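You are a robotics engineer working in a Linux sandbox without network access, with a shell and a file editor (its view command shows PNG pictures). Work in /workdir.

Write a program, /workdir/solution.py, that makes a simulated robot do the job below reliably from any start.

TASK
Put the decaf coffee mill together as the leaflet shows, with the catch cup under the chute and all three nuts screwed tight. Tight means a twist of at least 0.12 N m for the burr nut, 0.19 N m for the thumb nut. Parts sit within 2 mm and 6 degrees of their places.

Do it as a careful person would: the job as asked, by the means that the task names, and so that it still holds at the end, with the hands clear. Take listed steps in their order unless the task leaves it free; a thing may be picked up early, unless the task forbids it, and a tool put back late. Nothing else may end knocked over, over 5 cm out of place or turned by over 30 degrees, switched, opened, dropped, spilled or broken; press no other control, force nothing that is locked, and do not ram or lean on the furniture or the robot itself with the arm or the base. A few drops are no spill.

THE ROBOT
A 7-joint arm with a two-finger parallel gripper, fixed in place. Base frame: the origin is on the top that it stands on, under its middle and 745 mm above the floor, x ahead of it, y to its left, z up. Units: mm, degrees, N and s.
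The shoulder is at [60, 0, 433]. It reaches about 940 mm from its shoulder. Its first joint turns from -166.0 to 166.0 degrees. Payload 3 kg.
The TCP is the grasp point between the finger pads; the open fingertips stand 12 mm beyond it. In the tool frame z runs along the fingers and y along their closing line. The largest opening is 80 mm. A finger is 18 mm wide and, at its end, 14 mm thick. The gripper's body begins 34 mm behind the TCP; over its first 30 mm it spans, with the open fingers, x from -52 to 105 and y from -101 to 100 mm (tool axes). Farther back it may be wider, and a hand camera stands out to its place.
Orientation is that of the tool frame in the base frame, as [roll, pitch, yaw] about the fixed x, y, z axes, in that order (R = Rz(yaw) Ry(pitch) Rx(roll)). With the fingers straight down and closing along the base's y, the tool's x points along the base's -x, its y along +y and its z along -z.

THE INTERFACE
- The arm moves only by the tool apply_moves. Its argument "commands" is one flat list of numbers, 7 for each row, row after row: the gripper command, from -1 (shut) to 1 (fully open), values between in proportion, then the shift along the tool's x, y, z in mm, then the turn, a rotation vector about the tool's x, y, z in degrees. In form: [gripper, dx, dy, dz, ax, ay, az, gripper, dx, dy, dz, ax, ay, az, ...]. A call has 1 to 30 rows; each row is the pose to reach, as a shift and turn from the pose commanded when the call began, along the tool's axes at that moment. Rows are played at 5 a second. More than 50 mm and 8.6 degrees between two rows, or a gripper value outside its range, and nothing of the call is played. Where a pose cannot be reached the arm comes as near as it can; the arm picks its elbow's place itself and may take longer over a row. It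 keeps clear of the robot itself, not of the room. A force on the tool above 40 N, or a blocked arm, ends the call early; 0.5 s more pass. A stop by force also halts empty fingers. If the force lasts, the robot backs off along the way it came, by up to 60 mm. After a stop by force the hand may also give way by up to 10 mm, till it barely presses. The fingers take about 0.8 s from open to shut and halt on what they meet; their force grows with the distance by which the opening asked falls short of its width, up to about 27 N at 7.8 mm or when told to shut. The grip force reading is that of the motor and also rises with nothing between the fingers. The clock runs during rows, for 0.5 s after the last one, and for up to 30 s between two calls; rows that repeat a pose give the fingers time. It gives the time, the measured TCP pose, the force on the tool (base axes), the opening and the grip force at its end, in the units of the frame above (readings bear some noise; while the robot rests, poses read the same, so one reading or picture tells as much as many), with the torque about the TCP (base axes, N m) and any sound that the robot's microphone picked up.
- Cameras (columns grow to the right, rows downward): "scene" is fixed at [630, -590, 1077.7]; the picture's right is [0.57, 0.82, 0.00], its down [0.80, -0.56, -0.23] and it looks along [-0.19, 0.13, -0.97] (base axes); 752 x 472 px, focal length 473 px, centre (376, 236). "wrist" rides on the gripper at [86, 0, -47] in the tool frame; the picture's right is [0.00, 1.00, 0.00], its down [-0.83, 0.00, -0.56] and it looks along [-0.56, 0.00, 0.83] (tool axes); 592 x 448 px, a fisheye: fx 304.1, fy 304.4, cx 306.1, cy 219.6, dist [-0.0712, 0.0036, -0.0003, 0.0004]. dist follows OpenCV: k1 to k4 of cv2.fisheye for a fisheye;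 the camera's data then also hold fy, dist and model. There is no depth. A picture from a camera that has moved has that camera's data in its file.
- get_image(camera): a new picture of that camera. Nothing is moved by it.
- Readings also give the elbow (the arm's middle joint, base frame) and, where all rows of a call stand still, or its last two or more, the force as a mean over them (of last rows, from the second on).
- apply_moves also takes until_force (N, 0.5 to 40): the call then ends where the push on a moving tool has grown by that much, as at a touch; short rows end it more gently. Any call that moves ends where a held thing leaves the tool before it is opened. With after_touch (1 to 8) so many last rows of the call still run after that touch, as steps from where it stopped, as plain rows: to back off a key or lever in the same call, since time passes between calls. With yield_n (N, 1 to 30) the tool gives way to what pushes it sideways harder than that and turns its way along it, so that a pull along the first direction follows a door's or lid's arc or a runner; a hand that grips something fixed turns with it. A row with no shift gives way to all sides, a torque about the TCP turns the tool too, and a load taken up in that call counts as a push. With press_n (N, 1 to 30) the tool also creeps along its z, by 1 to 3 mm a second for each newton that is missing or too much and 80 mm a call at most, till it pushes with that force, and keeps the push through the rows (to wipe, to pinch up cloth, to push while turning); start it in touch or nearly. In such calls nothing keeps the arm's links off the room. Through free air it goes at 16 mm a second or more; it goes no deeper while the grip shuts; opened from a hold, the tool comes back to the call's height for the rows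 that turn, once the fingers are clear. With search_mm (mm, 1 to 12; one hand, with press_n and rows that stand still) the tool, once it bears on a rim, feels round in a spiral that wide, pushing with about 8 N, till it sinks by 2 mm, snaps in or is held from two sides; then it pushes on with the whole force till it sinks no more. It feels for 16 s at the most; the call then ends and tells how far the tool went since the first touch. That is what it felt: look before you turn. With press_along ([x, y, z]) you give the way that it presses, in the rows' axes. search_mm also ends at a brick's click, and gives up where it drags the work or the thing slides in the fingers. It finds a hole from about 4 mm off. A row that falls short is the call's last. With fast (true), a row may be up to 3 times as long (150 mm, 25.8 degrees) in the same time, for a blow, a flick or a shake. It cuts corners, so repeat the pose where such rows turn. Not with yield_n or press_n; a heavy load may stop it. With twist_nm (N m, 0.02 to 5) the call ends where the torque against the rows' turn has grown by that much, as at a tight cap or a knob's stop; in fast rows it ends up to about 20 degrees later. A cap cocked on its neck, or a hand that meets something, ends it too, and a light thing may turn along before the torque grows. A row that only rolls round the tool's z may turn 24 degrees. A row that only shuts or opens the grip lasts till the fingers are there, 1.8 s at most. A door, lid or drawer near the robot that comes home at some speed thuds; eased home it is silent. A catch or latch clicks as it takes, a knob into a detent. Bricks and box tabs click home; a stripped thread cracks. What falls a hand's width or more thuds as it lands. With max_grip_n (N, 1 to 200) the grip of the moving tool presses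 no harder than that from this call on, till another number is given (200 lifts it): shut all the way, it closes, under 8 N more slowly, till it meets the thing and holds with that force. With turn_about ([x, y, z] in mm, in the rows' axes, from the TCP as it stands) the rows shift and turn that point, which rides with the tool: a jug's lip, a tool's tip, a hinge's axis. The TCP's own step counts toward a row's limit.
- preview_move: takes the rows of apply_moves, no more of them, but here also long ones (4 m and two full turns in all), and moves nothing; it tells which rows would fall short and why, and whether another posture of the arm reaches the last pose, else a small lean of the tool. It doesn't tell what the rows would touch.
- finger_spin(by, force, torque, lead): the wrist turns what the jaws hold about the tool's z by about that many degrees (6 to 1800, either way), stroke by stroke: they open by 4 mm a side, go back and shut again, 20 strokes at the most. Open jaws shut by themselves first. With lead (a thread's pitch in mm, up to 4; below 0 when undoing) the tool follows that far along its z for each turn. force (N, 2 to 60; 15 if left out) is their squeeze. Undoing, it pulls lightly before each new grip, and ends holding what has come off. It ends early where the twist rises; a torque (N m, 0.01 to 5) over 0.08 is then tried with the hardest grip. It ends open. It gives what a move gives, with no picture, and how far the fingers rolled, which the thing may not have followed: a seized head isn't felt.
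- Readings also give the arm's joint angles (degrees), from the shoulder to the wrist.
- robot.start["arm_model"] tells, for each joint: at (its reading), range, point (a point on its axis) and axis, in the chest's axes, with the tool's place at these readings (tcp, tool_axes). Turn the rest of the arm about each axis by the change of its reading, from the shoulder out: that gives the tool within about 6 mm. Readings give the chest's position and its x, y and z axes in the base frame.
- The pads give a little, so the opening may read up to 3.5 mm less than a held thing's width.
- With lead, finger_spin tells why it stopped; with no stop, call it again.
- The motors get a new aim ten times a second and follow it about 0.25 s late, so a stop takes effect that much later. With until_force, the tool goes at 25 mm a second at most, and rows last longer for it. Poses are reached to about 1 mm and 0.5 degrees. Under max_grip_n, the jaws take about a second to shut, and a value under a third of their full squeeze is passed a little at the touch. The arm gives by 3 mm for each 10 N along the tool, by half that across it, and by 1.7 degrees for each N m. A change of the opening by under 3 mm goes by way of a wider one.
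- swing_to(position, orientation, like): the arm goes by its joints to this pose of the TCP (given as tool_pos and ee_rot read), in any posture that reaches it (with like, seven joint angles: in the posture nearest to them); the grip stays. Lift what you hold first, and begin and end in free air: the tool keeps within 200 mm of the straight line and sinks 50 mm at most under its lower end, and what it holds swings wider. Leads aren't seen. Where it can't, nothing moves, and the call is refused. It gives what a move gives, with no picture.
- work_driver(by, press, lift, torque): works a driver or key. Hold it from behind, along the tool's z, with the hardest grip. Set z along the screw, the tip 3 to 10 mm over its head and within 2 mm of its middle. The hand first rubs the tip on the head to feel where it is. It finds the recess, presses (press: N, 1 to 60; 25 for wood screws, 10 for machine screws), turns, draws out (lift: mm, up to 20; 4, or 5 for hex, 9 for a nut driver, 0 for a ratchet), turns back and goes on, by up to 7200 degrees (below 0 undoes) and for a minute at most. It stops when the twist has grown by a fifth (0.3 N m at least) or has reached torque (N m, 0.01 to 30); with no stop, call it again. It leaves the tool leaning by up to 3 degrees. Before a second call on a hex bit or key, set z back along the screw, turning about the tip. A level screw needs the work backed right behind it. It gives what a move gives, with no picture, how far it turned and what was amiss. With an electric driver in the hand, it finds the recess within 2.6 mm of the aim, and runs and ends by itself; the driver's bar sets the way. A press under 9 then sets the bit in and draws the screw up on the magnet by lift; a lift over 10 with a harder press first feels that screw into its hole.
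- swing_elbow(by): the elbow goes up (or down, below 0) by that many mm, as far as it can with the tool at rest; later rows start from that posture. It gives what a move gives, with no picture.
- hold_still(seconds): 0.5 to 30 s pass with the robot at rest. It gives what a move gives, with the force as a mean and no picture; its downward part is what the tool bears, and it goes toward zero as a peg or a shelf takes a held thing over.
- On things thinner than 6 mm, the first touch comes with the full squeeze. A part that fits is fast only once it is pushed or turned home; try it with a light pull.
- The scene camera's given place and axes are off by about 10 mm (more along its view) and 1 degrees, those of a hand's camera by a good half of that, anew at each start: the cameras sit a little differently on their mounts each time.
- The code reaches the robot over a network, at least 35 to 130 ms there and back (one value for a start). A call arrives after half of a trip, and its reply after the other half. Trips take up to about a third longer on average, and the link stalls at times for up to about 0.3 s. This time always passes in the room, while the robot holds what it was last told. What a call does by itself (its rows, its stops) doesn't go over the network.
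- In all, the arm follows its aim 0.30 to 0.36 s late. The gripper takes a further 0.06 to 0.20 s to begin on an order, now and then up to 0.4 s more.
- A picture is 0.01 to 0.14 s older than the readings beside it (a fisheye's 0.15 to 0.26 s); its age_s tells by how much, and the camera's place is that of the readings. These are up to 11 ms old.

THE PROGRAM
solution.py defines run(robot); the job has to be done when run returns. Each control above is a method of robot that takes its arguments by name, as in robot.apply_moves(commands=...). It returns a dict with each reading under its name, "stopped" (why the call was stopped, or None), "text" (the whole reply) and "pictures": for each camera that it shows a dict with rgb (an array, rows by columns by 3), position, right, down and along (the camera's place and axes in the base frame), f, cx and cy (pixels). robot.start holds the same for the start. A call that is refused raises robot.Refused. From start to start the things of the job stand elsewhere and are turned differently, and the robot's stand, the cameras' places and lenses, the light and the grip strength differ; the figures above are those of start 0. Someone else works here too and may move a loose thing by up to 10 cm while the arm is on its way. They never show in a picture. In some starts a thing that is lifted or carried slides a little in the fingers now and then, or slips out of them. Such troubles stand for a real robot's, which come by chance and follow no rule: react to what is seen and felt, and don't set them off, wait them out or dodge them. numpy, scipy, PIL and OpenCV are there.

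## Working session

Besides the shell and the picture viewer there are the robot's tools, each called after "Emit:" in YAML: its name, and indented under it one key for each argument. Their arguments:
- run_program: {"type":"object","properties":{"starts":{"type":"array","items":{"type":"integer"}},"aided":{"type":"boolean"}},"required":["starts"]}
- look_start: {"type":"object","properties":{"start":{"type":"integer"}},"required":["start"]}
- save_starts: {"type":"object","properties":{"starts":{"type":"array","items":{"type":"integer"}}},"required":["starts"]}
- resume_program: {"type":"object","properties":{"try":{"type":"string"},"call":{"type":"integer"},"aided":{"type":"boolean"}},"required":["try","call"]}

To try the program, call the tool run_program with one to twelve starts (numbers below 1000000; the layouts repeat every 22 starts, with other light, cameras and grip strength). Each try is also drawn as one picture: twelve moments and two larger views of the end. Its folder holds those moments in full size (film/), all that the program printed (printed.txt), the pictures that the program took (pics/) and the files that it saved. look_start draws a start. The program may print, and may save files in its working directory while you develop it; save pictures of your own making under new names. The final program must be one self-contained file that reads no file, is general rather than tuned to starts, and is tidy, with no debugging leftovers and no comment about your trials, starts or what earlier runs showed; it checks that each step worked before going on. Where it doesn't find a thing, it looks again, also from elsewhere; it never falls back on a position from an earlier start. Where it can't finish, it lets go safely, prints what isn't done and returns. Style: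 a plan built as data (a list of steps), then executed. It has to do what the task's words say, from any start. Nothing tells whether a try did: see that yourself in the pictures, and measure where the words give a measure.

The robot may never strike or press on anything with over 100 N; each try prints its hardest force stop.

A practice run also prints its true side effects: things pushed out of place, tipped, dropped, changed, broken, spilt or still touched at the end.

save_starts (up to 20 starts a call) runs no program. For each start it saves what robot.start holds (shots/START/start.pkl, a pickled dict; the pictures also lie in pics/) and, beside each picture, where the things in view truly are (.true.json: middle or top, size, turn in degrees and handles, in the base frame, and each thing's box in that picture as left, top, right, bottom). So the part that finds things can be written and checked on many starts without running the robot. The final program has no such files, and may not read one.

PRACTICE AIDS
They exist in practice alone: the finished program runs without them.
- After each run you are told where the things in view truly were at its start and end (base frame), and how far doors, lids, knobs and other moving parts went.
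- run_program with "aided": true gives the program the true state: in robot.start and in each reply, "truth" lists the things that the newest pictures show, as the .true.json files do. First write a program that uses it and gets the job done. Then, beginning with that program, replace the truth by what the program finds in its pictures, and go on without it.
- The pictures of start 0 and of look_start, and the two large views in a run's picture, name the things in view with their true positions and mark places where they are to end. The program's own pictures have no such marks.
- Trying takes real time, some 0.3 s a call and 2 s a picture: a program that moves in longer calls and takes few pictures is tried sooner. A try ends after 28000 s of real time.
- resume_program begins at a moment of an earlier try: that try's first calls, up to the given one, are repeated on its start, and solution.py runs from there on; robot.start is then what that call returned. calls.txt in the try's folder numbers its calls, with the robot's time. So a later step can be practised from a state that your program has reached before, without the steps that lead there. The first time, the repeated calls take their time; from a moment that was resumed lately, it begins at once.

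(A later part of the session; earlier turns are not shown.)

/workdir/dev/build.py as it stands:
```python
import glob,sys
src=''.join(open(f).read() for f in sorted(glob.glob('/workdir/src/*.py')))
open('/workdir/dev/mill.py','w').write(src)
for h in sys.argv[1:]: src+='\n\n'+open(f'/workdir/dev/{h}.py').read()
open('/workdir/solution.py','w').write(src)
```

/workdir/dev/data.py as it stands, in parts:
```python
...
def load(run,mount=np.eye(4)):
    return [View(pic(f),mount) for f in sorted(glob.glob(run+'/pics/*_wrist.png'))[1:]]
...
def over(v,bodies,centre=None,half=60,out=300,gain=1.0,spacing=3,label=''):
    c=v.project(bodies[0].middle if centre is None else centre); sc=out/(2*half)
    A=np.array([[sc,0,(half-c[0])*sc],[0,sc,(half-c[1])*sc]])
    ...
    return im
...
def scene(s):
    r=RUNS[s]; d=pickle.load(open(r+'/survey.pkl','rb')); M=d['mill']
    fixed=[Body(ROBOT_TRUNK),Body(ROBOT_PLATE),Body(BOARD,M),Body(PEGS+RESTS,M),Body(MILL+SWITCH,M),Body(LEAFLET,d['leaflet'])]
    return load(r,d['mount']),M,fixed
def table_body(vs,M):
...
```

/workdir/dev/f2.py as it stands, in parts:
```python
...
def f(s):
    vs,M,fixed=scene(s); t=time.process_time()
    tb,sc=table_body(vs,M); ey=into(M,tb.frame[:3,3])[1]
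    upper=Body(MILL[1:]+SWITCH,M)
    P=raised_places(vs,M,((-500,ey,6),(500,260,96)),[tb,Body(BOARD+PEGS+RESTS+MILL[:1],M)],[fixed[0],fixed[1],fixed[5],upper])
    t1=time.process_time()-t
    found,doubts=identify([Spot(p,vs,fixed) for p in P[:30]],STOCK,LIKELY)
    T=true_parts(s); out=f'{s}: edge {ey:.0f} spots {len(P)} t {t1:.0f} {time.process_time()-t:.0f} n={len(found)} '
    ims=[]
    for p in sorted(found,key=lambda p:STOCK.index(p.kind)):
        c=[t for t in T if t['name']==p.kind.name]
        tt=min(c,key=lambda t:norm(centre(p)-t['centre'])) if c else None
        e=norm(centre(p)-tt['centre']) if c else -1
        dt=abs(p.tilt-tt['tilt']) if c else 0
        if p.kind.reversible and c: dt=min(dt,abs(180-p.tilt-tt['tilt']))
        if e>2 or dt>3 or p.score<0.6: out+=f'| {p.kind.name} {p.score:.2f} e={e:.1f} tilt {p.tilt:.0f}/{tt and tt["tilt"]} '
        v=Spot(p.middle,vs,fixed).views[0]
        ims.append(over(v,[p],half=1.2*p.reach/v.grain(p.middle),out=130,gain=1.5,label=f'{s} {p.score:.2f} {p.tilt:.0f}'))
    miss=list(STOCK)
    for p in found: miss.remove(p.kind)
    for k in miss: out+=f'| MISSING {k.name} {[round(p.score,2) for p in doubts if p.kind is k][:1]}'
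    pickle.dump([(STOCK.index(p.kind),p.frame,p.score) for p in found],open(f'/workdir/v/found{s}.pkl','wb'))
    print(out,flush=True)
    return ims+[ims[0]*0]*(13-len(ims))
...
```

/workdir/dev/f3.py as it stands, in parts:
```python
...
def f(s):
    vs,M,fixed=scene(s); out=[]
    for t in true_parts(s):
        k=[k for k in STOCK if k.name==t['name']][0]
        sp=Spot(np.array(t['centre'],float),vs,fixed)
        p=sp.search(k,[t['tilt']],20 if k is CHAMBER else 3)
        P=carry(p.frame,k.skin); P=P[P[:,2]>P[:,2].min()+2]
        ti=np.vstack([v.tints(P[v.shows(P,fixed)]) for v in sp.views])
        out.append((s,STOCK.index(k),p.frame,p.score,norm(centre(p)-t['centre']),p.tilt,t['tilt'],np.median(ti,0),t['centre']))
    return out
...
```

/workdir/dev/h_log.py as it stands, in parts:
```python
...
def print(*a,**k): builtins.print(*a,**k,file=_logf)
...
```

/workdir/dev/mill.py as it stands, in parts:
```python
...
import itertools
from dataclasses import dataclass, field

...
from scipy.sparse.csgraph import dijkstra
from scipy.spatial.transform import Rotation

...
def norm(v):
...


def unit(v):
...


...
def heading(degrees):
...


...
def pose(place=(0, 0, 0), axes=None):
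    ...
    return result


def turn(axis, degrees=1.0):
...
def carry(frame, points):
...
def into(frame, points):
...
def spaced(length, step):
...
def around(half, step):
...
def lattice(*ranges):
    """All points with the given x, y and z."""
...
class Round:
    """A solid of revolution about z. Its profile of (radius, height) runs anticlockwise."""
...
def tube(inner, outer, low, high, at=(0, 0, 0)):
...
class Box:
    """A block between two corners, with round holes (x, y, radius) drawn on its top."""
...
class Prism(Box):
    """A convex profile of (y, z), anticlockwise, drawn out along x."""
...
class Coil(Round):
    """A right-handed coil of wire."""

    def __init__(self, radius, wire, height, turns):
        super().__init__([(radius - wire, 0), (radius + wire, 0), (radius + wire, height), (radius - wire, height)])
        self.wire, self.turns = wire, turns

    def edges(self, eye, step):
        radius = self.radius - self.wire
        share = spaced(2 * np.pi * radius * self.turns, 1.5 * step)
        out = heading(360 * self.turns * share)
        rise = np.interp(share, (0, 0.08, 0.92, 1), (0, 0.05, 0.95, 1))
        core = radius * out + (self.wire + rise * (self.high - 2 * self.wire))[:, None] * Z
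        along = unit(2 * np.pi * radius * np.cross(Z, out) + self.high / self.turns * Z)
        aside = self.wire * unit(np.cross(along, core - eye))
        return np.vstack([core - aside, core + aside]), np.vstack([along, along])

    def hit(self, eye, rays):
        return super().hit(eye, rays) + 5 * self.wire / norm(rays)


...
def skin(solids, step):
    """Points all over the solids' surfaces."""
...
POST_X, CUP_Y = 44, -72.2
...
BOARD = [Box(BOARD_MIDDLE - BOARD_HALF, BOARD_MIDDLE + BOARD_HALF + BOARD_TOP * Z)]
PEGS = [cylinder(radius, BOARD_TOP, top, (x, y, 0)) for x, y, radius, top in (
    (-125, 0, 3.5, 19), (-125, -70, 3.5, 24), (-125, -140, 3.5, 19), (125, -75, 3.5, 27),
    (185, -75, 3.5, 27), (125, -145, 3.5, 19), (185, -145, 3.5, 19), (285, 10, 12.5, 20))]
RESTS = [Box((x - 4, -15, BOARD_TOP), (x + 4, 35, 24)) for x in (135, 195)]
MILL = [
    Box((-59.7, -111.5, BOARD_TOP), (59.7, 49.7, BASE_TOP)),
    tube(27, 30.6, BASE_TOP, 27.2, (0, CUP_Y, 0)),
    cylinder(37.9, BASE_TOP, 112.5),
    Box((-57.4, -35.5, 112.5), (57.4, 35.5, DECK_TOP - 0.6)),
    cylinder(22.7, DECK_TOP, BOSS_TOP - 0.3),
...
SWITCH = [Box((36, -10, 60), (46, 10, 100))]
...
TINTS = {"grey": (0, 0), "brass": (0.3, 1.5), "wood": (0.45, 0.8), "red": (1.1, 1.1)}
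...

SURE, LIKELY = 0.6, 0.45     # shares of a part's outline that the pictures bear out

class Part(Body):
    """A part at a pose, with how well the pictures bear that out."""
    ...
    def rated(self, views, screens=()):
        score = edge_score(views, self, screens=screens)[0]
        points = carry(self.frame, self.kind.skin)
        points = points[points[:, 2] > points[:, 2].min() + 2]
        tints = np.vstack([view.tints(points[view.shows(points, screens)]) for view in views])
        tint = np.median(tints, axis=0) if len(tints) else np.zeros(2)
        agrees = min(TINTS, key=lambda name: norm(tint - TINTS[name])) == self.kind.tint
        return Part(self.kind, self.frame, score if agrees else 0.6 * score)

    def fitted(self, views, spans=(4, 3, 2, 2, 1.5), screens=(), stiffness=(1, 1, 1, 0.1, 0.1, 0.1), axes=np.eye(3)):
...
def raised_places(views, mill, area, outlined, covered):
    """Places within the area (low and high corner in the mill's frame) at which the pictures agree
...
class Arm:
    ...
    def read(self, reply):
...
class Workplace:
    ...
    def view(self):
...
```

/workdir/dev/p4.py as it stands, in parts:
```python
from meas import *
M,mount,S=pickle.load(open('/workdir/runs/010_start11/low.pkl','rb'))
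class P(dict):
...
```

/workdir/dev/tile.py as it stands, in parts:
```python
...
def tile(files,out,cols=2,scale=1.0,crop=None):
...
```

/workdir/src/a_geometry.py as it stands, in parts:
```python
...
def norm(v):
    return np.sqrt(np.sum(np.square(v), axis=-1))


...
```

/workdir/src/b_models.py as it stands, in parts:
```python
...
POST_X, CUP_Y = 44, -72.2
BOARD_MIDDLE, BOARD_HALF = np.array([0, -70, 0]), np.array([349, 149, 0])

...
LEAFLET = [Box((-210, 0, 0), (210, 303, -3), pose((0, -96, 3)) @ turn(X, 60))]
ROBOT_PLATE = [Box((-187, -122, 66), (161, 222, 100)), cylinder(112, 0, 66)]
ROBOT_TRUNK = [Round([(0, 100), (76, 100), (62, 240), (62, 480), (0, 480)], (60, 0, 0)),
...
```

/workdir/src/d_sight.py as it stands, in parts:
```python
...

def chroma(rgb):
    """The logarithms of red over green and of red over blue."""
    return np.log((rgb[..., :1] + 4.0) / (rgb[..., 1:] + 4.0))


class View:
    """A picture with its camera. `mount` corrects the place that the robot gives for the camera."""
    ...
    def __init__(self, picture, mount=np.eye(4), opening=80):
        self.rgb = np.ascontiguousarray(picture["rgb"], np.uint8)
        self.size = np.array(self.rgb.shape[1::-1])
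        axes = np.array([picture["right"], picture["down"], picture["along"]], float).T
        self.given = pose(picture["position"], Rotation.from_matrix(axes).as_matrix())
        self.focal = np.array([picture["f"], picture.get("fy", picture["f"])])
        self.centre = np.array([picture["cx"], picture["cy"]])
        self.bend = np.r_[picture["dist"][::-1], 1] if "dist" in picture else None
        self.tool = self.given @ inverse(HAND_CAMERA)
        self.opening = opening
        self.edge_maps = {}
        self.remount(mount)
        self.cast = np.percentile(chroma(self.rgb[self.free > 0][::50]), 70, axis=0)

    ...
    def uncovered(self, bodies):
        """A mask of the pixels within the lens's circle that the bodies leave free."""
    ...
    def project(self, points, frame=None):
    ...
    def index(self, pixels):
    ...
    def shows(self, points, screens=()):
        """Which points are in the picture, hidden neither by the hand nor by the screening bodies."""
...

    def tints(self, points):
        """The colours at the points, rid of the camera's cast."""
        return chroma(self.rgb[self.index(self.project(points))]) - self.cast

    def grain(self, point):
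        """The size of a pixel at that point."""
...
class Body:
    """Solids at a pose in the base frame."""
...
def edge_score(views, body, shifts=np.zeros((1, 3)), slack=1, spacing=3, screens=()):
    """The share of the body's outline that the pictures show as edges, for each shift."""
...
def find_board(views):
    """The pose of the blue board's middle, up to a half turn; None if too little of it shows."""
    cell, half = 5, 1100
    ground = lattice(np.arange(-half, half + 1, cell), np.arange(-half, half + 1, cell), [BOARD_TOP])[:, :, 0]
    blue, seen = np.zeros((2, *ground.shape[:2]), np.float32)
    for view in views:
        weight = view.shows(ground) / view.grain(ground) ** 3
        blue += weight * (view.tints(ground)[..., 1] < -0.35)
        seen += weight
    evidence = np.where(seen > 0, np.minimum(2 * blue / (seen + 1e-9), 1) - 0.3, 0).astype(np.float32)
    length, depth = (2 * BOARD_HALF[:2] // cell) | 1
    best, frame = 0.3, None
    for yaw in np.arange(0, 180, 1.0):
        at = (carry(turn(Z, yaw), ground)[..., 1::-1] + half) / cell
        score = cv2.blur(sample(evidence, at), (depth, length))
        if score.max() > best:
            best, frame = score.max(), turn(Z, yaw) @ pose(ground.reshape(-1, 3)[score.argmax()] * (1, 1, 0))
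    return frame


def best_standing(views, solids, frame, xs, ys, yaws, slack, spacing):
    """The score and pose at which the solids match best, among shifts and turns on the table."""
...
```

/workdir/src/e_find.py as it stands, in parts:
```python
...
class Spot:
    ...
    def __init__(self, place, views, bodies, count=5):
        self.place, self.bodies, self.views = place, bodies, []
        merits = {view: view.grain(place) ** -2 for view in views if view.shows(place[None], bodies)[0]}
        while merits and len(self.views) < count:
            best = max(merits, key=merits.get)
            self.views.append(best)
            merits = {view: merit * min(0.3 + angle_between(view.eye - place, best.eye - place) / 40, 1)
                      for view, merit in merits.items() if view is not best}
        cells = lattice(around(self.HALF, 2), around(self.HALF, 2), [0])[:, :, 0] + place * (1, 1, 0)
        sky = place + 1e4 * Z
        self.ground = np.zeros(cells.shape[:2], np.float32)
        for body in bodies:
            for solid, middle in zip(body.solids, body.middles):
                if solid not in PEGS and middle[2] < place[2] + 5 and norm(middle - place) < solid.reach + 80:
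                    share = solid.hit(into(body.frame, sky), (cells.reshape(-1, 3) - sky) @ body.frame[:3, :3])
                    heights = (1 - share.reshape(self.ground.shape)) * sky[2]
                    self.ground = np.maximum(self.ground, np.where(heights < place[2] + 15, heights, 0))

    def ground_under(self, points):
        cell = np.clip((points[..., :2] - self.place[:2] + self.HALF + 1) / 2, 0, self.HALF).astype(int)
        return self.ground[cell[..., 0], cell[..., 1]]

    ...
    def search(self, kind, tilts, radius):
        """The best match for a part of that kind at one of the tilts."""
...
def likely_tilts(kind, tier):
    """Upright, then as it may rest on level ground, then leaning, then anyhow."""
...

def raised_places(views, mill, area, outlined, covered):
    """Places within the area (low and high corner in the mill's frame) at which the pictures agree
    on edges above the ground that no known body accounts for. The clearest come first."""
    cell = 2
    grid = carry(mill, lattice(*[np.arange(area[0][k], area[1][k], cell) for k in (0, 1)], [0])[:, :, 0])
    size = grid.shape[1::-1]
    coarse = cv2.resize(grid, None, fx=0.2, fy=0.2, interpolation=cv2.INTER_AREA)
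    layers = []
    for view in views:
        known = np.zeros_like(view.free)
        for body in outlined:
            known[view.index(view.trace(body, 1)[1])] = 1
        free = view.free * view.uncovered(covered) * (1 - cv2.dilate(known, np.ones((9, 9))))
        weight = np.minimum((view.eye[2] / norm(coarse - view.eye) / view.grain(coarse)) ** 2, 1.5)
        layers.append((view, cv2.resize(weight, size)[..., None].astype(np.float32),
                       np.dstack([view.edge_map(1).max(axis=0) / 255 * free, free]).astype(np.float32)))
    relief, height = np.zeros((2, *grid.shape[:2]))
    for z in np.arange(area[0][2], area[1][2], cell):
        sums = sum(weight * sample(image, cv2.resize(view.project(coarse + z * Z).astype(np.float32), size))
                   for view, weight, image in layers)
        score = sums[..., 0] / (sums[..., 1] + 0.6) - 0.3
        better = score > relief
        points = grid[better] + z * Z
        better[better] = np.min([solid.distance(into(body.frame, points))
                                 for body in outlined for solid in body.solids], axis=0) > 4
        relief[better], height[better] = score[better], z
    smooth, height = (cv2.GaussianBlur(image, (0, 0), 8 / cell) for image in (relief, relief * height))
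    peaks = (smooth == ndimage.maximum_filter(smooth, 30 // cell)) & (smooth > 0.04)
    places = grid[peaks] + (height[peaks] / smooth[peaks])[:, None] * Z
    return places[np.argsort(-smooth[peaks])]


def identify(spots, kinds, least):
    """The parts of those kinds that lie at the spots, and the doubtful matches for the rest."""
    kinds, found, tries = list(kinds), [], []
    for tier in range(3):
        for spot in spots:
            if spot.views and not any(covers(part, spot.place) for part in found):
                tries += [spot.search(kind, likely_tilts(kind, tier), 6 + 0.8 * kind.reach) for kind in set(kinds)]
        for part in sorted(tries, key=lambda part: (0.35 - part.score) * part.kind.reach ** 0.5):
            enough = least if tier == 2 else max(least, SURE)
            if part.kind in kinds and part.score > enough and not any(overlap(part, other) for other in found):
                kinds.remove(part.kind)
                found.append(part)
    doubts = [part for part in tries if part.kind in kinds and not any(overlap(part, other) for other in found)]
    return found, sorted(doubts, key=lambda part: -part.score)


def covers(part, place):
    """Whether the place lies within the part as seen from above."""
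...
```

View /workdir/v/a.png

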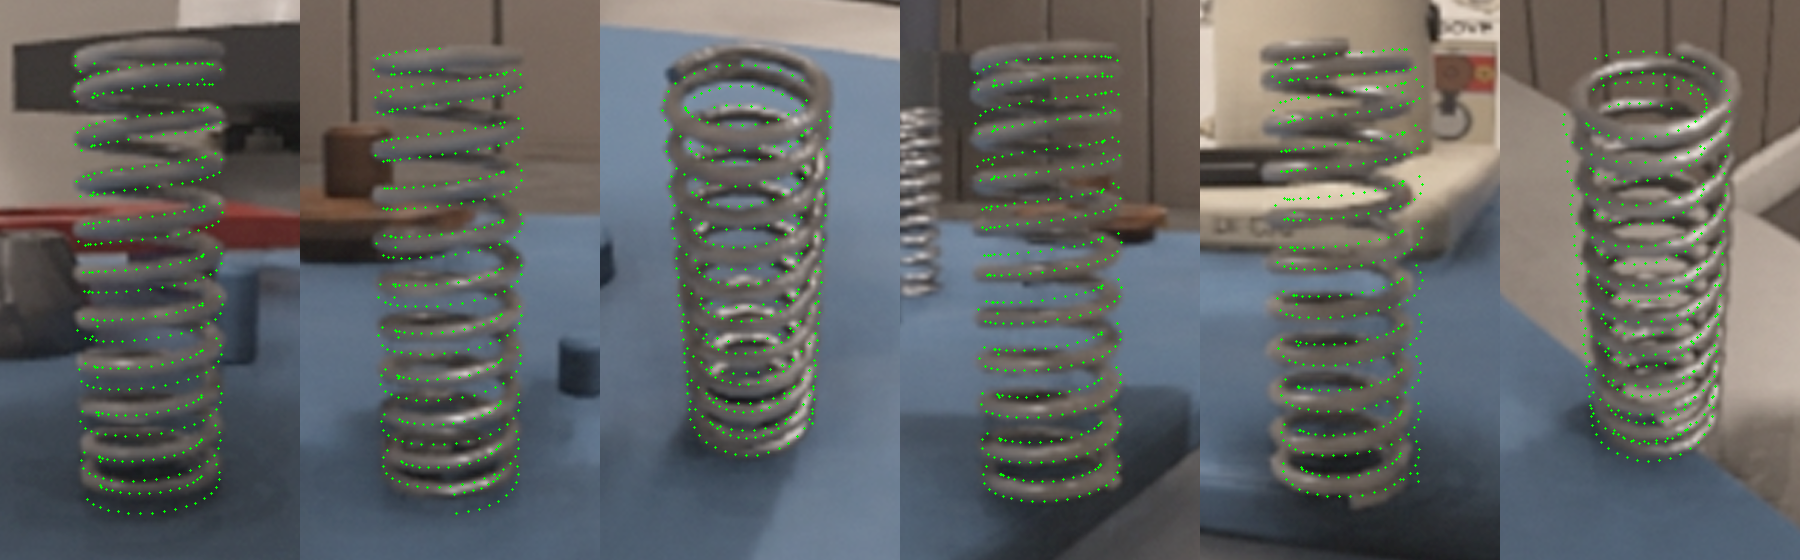

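```bash
cd /workdir; cat > dev/f4.py <<'E'
from data import *
from scipy.optimize import minimize
M,mount,S=pickle.load(open('/workdir/runs/010_start11/low.pkl','rb'))
class C2(Coil):
    def edges(self, eye, step):
        radius = self.radius - self.wire
        share = spaced(400,0.5)
        out = heading(360 * self.turns * share)
        core = radius * out + np.interp(share*self.turns,self.k,self.z)[:, None] * Z
        along = unit(2 * np.pi * radius * np.cross(Z, out) + self.high / self.turns * Z)
        aside = self.wire * unit(np.cross(along, core - eye))
        return np.vstack([core - aside, core + aside]), np.vstack([along, along])
VS={i:[View(p,mount) for _,p in S[i:i+4]] for i in (24,28)}
def body(x,i):
    r,w,z0,k,z1,n,ph=x[:7]; c=C2(r,w,46,n); c.k=(0,k,n-k,n); c.z=(z0,z1,46-z1,46-z0)
    j=7 if i==24 else 9
    return Body([c],pose(np.array(S[i][0]['centre'])+(x[j],x[j+1],-23+x[11]))@turn(Z,S[i][0]['yaw']+ph*50))
f=lambda x:-sum(edge_score(VS[i],body(x,i),slack=0)[0] for i in VS)
res=[]
for n in (10,):
  for k,z1 in ((1,3.2),(1.2,4),(1.5,5)):
    x=np.array([6.3,1,0.9,k,z1,n,0,-.3,.3,-.3,.3,0])
    r=minimize(f,x,method='Nelder-Mead',options=dict(maxfev=900,initial_simplex=np.vstack([x,x+0.25*np.eye(12)])))
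    print(r.fun/2,r.x); res.append(r)
x=min(res,key=lambda r:r.fun).x; ims=[]
for i in VS:
    for v in VS[i][:3]:
        b=body(x,i); ims.append(over(v,[b],half=28/v.grain(b.middle),out=250,gain=1.3)[::-1,::-1][:,60:190])
tile(ims,'/workdir/v/a.png',6,1.6)
E
cd dev; python3 f4.py
```

```text
-0.2348899047123336 [ 6.53  0.83  0.99  1.24  3.3   9.98 -0.17 -0.2   0.31 -0.15  0.47 -0.45]
-0.23840634762135307 [ 6.5   0.86  0.72  1.46  3.78 10.06  0.12 -0.11  0.37 -0.04  0.51 -0.39]
-0.22434962466344527 [ 6.62  0.74  0.91  1.56  4.79 10.04 -0.24 -0.02  0.45 -0.05  0.53 -0.31]
```

```bash
cd /workdir; python3 - <<'E'
s=open('src/a_geometry.py').read()
s=s.replace('''        rise = np.interp(share, (0, 0.08, 0.92, 1), (0, 0.05, 0.95, 1))
        core = radius * out + (self.wire + rise * (self.high - 2 * self.wire))[:, None] * Z
''','''        core = radius * out + np.interp(share, (0, 0.13, 0.87, 1), (0.012, 0.07, 0.915, 0.975))[:, None] * self.high * Z
''').replace('"""A right-handed coil of wire."""','"""A right-handed coil of wire, wound closer at its ends."""')
open('src/a_geometry.py','w').write(s)
s=open('src/e_find.py').read()
s=s.replace('''        points = carry(self.frame, self.kind.skin)
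        points = points[points[:, 2] > points[:, 2].min() + 2]
        tints = np.vstack([view.tints(points[view.shows(points, screens)]) for view in views])
        tint = np.median(tints, axis=0) if len(tints) else np.zeros(2)
        agrees = min(TINTS, key=lambda name: norm(tint - TINTS[name])) == self.kind.tint
        return Part(self.kind, self.frame, score if agrees else 0.6 * score)
''','''        points = carry(self.frame, self.kind.skin[::3])
        warm = np.concatenate([view.warm(points[view.shows(points, screens)]) for view in views])
        agrees = (warm.sum() > 0.4 * len(warm)) == self.kind.warm
        return Part(self.kind, self.frame, score / self.kind.clarity * (1 if agrees else 0.6))
''')
s=s.replace("SURE, LIKELY = 0.6, 0.45     # shares of a part's outline that the pictures bear out","SURE, LIKELY = 0.85, 0.7     # scores of a match; a part in plain sight has about 1")
open('src/e_find.py','w').write(s)
s=open('src/d_sight.py').read()
s=s.replace('''    def tints(self, points):
        """The colours at the points, rid of the camera's cast."""
        return chroma(self.rgb[self.index(self.project(points))]) - self.cast
''','''    def tint(self, points):
        """How much redder than blue the points look, rid of the camera's cast."""
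        return redness(self.rgb[self.index(self.project(points))]) - self.cast

    def warm(self, points):
        return self.tint(points) > 0.14
''').replace('''def chroma(rgb):
    """The logarithms of red over green and of red over blue."""
    return np.log((rgb[..., :1] + 4.0) / (rgb[..., 1:] + 4.0))
''','''def redness(rgb):
    return np.log((rgb[..., 0] + 4.0) / (rgb[..., 2] + 4.0))
''').replace("np.percentile(chroma(self.rgb[self.free > 0][::50]), 70, axis=0)","np.percentile(redness(self.rgb[self.free > 0][::50]), 70)").replace("view.tints(ground)[..., 1]","view.tint(ground)")
open('src/d_sight.py','w').write(s)
E
cat > src/c_parts.py <<'E'


@dataclass(eq=False)
class Kind:
    """A kind of part. Its frame has the origin in the middle of its underside, and z up."""
    name: str
    solids: list
    band: tuple              # where the pads hold it: width, lowest and highest z
    balance: float           # the height of its centre of mass
    warm: bool = False       # brass, wood or red, as against steel or black
    clarity: float = 0.71    # the share of its outline that shows as edges in plain sight
    period: int = 0          # the turn about z after which it looks the same; 0 if it is round
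    keyed: bool = False      # whether that turn matters at its place
    reversible: bool = False

    def __post_init__(self):
        self.skin = skin(self.solids, 4)
        self.hull = self.skin[ConvexHull(self.skin).vertices]
        self.hull = self.hull if len(self.hull) > 8 else skin(self.solids, 7)
        self.height = self.skin[:, 2].max()
        self.middle = self.height / 2 * Z
        self.reach = norm(self.skin - self.middle).max()
        ups = heading(np.arange(181))[:, [1, 2, 0]]
        self.poise = np.max((self.balance * Z - self.skin) @ ups.T, axis=0)
        self.rests = sorted({self.comes_to_rest(tilt) for tilt in range(0, 181, 15)})

    def comes_to_rest(self, tilt):
        """The tilt at which it ends when it is let go at the given one on level ground."""
        tilt = int(round(tilt))
        while True:
            near = np.arange(max(tilt - 3, 0), min(tilt + 4, 181))
            lowest = int(near[self.poise[near].argmin()])
            if lowest == tilt:
                return tilt
            tilt = lowest


def lathe(*profile):
    return [Round(profile)]


CUP = Kind("catch cup", lathe((0, 0), (26.1, 0), (26.1, 62), (24.6, 62), (24.6, 2), (0, 2)), (52, 0, 62), 26)
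SWEEPER = Kind("sweeper wheel", lathe((4.6, 0), (21, 0), (21, 3.5), (9, 3.5), (9, 15.7), (4.6, 15.7)),
               (18, 8, 16), 4.5, warm=True)
CONE = Kind("cone burr", lathe((4.5, 0), (14.8, 0), (14.8, 6.5), (9.4, 20), (4.5, 20)), (29.6, 0, 6.5), 8.5)
BURR_NUT = Kind("burr nut", lathe((4.5, 0), (11, 0), (11, 12.8), (8, 15.9), (0, 15.9), (0, 15.4), (4.5, 15.4)),
                (22, 0, 12.8), 8, clarity=0.64)
CHAMBER = Kind("burr chamber",
               [tube(24.2, 29, 0, 31.9), Prism([(-64, 3), (-27, 3), (-27, 22), (-54, 18), (-64, 10)], 9.5)],
               (58, 0, 32), 14.5, period=360, keyed=True)
RING = Kind("ring burr", lathe((17.5, 0), (22.6, 0), (22.6, 8), (27, 8), (27, 21.9), (16.8, 21.9)), (54, 8, 22), 12.5)
SPRING = Kind("spring", [Coil(6.5, 0.9, 46, 10)], (14.8, 0, 46), 23, clarity=0.42, period=360, reversible=True)
PLATE = Kind("bridge plate",
             [Box((-58, -28, 0), (58, 28, 7.8), holes=[(0, 0, 18), (-POST_X, 0, 4.8), (POST_X, 0, 4.8)])],
             (56, 0, 8), 4, warm=True, clarity=0.59, period=180, keyed=True, reversible=True)
THUMB_NUT = Kind("thumb nut", lathe((4.6, 0), (7.6, 0), (7.6, 4), (12.85, 4), (12.85, 14), (4.6, 14)),
                 (25.7, 4, 14), 8.3, warm=True, clarity=0.75)
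HOPPER = Kind("hopper", lathe((14, 0), (17, 0), (17, 6.7), (20.8, 6.7), (20.8, 22.2), (30, 42.6), (30, 78.9), (27.5, 78.9)),
              (60, 43, 79), 40, clarity=0.66)
LID = Kind("hopper lid", lathe((0, 0), (26, 0), (26, 7), (30, 7), (30, 11), (28.6, 12.9), (8.8, 12.9), (8.8, 29.1),
                               (6.8, 31), (0, 31)), (17.6, 13, 29), 8.7, warm=True)
STOCK = [CUP, SWEEPER, CONE, BURR_NUT, CHAMBER, RING, SPRING, SPRING, PLATE, THUMB_NUT, THUMB_NUT, HOPPER, LID]
E
sed -i 's/^from scipy.spatial.transform import Rotation/from scipy.spatial import ConvexHull\nfrom scipy.spatial.transform import Rotation/; /linear_sum_assignment/d; s/import dataclass, field/import dataclass/' src/a_geometry.py
python3 dev/build.py
cd dev; sed -i '/k.tint0/d; /TINTS/d; s/np.vstack(\[v.tints(/np.concatenate([v.tint(/' f3.py; python3 f3.py | grep -A1 -E "^(spring|hopper 2|bridge)"
cat > f1.py <<'E'
from data import *
import mill
ims=[]
G=mill.cv2.GaussianBlur
for s in eval(sys.argv[1]):
    vs,M,fixed=scene(s)
    tb,sc=table_body(vs,M); ey=into(M,tb.frame[:3,3])[1]
    upper=Body(MILL[1:]+SWITCH,M); keep=[]
    def spy(im,*a):
        if im.dtype==np.float64: keep.append(im)
        return G(im,*a)
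    mill.cv2.GaussianBlur=spy
    P=raised_places(vs,M,((-500,ey,6),(500,260,96)),[tb,Body(BOARD+PEGS+RESTS+MILL[:1],M)],[fixed[0],fixed[1],fixed[5],upper])
    a=np.rot90(cv2.applyColorMap((255*np.clip(keep[-2]/0.5,0,1)).astype(np.uint8),cv2.COLORMAP_TURBO)[...,::-1]).copy()
    for i,p in enumerate(into(M,P)): cv2.putText(a,str(i),(int((p[0]+500)/2),int((260-p[1])/2)),0,0.35,(255,255,255),1)
    ims.append(a)
tile(ims,'/workdir/v/a.png',3,1.2)
E
python3 f1.py "[0,3,5,16,18,21]"
```

```text
spring 44 score [0.68 0.84 0.98 1.14] err [0.8  1.65 6.19] tint -0.23309976509130867 -0.16591782696254348 -0.04820821968208384
    bad [(4, 1.12, 1.8, 3, 0), (12, 1.14, 1.7, 3, 0), (18, 0.68, 6.2, 88, 90)]
bridge plate 22 score [1.35 1.39 1.41 1.46] err [0.49 1.19 1.58] tint 0.603209289050323 0.7944460248919176 0.9535952350516727
    bad []
--
hopper 22 score [0.67 0.7  1.   1.1 ] err [0.89 1.25 1.68] tint -0.4438088205474845 -0.23905603277361764 -0.13635028103094293
    bad []
```

View /workdir/v/a.png

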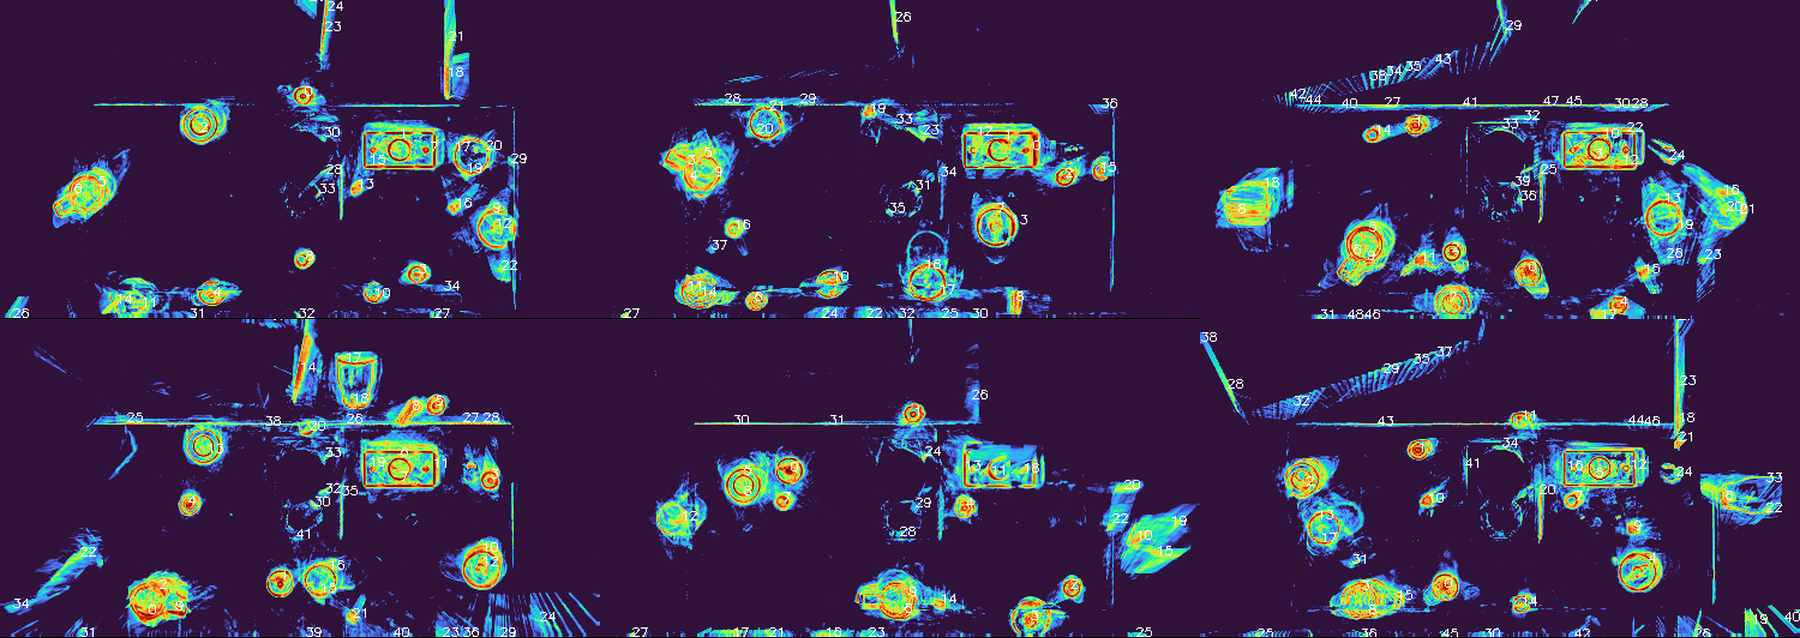

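```bash
cd /workdir; python3 - <<'E'
s=open('src/c_parts.py').read().replace("clarity=0.59","clarity=0.8")
open('src/c_parts.py','w').write(s)
s=open('src/b_models.py').read()
s=s.replace("ROBOT_PLATE =","LEAFLET_STAND = [Prism([(-100, 0), (100, 0), (56, 270)], 214)]\nROBOT_PLATE =").replace("[349, 149, 0]","[349.5, 149.5, 0]")
open('src/b_models.py','w').write(s)
s=open('src/d_sight.py').read()
s=s.replace("(2 * BOARD_HALF[:2] // cell) | 1","(2 * BOARD_HALF[:2] / cell).astype(int) | 1")
s+='''

def find_table(views, mill):
    """The table's top, whose front edge runs along the board."""
    rim = [Box((-500, 0, -1), (500, 1, 0))]
    edge = best_standing(views, rim, mill @ pose((0, -310, 0)), [0], around(80, 1), [0], 1, 8)[1]
    return Body([Box((-900, 0, -30), (900, 800, 0))], edge)
'''
open('src/d_sight.py','w').write(s)
s=open('src/e_find.py').read()
s=s.replace("def raised_places(views, mill, area, outlined, covered):","def raised_places(views, mill, area, table, outlined, covered):")
s=s.replace('''        known = np.zeros_like(view.free)
        for body in outlined:''','''        known = view.uncovered([table])
        for body in outlined + [table]:''')
s=s.replace('''    smooth, height = (cv2.GaussianBlur''','''    relief = np.minimum(relief, 2 * ndimage.median_filter(relief, 9, mode="constant"))
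    smooth, height = (cv2.GaussianBlur''')
s=s.replace('''        cells = lattice(around(self.HALF''','''        patch = place + lattice(around(15, 3), around(15, 3), [0]).reshape(-1, 3)
        self.warmth = np.sum([view.warm(patch).mean() / len(self.views) for view in self.views])
        cells = lattice(around(self.HALF''')
s=s.replace('''    def ground_under(''','''    def may_hold(self, kind):
        return bool(self.views) and (self.warmth > 0.12 if kind.warm else self.warmth < 0.4)

    def ground_under(''')
s=s.replace('''    for tier in range(3):
        for spot in spots:
            if spot.views and not any(covers(part, spot.place) for part in found):
                tries += [spot.search(kind, likely_tilts(kind, tier), 6 + 0.8 * kind.reach) for kind in set(kinds)]
        for part in sorted(tries, key=lambda part: (0.35 - part.score) * part.kind.reach ** 0.5):
''','''    for tier in range(3):
        for spot in spots:
            if not any(covers(part, spot.place) for part in found):
                tries += [spot.search(kind, likely_tilts(kind, tier), 6 + 0.8 * kind.solids[0].reach)
                          for kind in set(kinds) if spot.may_hold(kind)]
        for part in sorted(tries, key=lambda part: (0.5 - part.score) * part.kind.clarity * part.kind.reach ** 0.5):
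''')
open('src/e_find.py','w').write(s)
E
python3 dev/build.py; cd dev
python3 - <<'E'
s=open('data.py').read()
s=s.replace("Body(LEAFLET,d","Body(LEAFLET_STAND,d")
s+='''def places(vs,M,fixed):
    tb=find_table(vs,M); ey=into(M,tb.frame[:3,3])[1]
    return raised_places(vs,M,((-500,ey,6),(500,260,96)),tb,[Body(BOARD+PEGS+RESTS+MILL[:2],M)],[fixed[0],fixed[1],fixed[5],Body(MILL[2:]+SWITCH,M)])
'''
open('data.py','w').write(s)
s=open('f2.py').read()
i=s.index('    tb,sc=');j=s.index('    t1=')
s=s[:i]+'    P=places(vs,M,fixed)\n'+s[j:]
s=s.replace("edge {ey:.0f} ","").replace("p.score<0.6","p.score<0.8").replace("round(p.score,2)","round(float(p.score),2)")
open('f2.py','w').write(s)
E
python3 -c "
import cProfile,pstats,f2
cProfile.run('f2.f(3)','/tmp/p'); pstats.Stats('/tmp/p').sort_stats('cumtime').print_stats(28)" | cut -c1-140 | sed 's#/workdir/dev/##' | grep -v '^$'
```

```text
3: spots 26 t 5 81 n=13 | spring 0.96 e=2.6 tilt 90/90 
Tue Dec 22 13:39:40 2026    /tmp/p
         46854153 function calls (46746921 primitive calls) in 82.320 seconds
   Ordered by: cumulative time
   List reduced from 724 to 28 due to restriction <28>
   ncalls  tottime  percall  cumtime  percall filename:lineno(function)
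     12/1    0.000    0.000   82.322   82.322 {built-in method builtins.exec}
        1    0.001    0.001   82.320   82.320 f2.py:4(f)
        1    0.002    0.002   76.242   76.242 mill.py:857(identify)
      182    0.015    0.000   76.163    0.418 mill.py:774(search)
     5036    2.059    0.000   44.760    0.009 mill.py:754(slid)
     5619    0.058    0.000   44.343    0.008 mill.py:570(edge_score)
    23025    3.282    0.000   44.228    0.002 mill.py:513(edge_votes)
    33570    0.638    0.000   43.486    0.001 mill.py:481(trace)
      271    0.036    0.000   40.595    0.150 mill.py:766(spun)
    33570    0.562    0.000   31.430    0.001 mill.py:252(outline)
      582    0.084    0.000   30.523    0.052 mill.py:709(fitted)
    10490    0.326    0.000   22.917    0.002 mill.py:576(edge_equations)
      194    0.007    0.000   19.768    0.102 mill.py:787(settled)
    25795    2.334    0.000   13.614    0.001 mill.py:114(edges)
  1480542    3.598    0.000   12.640    0.000 mill.py:24(norm)
    37249    0.836    0.000    9.851    0.000 mill.py:463(shows)
    23025    3.086    0.000    9.829    0.000 mill.py:509(evidence)
   184616    3.575    0.000    9.487    0.000 mill.py:440(project)
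  2092238    9.158    0.000    9.158    0.000 {method 'reduce' of 'numpy.ufunc' objects}
    65389    0.565    0.000    9.106    0.000 mill.py:245(hidden)
    15063    1.161    0.000    7.476    0.000 mill.py:213(edges)
   102300    1.600    0.000    7.140    0.000 mill.py:550(hides)
   770044    2.092    0.000    6.454    0.000 mill.py:28(unit)
      582    0.027    0.000    6.401    0.011 mill.py:702(rated)
        1    0.001    0.001    5.060    5.060 data.py:41(places)
```

```bash
cd /workdir; python3 - <<'E'
s=open('src/a_geometry.py').read()
s=s.replace("np.sqrt(np.sum(np.square(v), axis=-1))",'np.sqrt(np.einsum("...i,...i", v, v))')
open('src/a_geometry.py','w').write(s)
E
python3 dev/build.py; cd dev; (python3 f2.py "range(22)" > /tmp/f2.txt 2>&1); sort -n /tmp/f2.txt
```

```text
Still running in the background as job /tmp/bash_jobs.1000/12431a0dc1d2 (pid 2547).
```

```bash
sort -n /tmp/f2.txt; cd /workdir
```

```text
0: spots 26 t 4 71 n=13 | catch cup 0.90 e=3.4 tilt 20/20 | cone burr 0.78 e=1.6 tilt 33/37 | spring 0.79 e=0.6 tilt 0/0 
1: spots 21 t 4 43 n=13 
2: spots 28 t 4 50 n=13 | hopper lid 0.87 e=1.4 tilt 19/23 
3: spots 26 t 4 54 n=13 | spring 0.96 e=2.6 tilt 90/90 
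4: spots 23 t 4 39 n=13 | spring 1.14 e=1.8 tilt 3/0 
5: spots 29 t 4 56 n=13 
6: spots 24 t 4 47 n=13 | burr nut 1.00 e=3.1 tilt 2/180 
7: spots 28 t 4 55 n=13 
8: spots 29 t 4 58 n=13 
9: spots 27 t 4 50 n=13 
10: spots 23 t 4 73 n=12 | spring 0.78 e=0.6 tilt 0/0 | MISSING hopper [0.7]
11: spots 29 t 4 82 n=13 | hopper 0.73 e=0.7 tilt 0/0 
12: spots 23 t 3 63 n=13 | spring 1.11 e=1.5 tilt 3/0 | thumb nut 0.76 e=0.8 tilt 53/52 
13: spots 30 t 4 93 n=13 | hopper 0.79 e=0.9 tilt 76/76 
14: spots 25 t 4 43 n=13 
15: spots 26 t 3 81 n=13 | hopper 0.77 e=1.6 tilt 76/76 
16: spots 29 t 3 59 n=13 | thumb nut 0.96 e=3.8 tilt 1/180 
17: spots 24 t 4 51 n=13 
18: spots 22 t 4 58 n=12 | hopper 0.75 e=1.3 tilt 76/76 | MISSING spring [0.69]
19: spots 22 t 4 59 n=12 | thumb nut 0.86 e=3.4 tilt 0/27 | MISSING hopper [0.7]
20: spots 21 t 4 43 n=13 
21: spots 26 t 4 73 n=13 | thumb nut 0.78 e=1.8 tilt 58/58 
```

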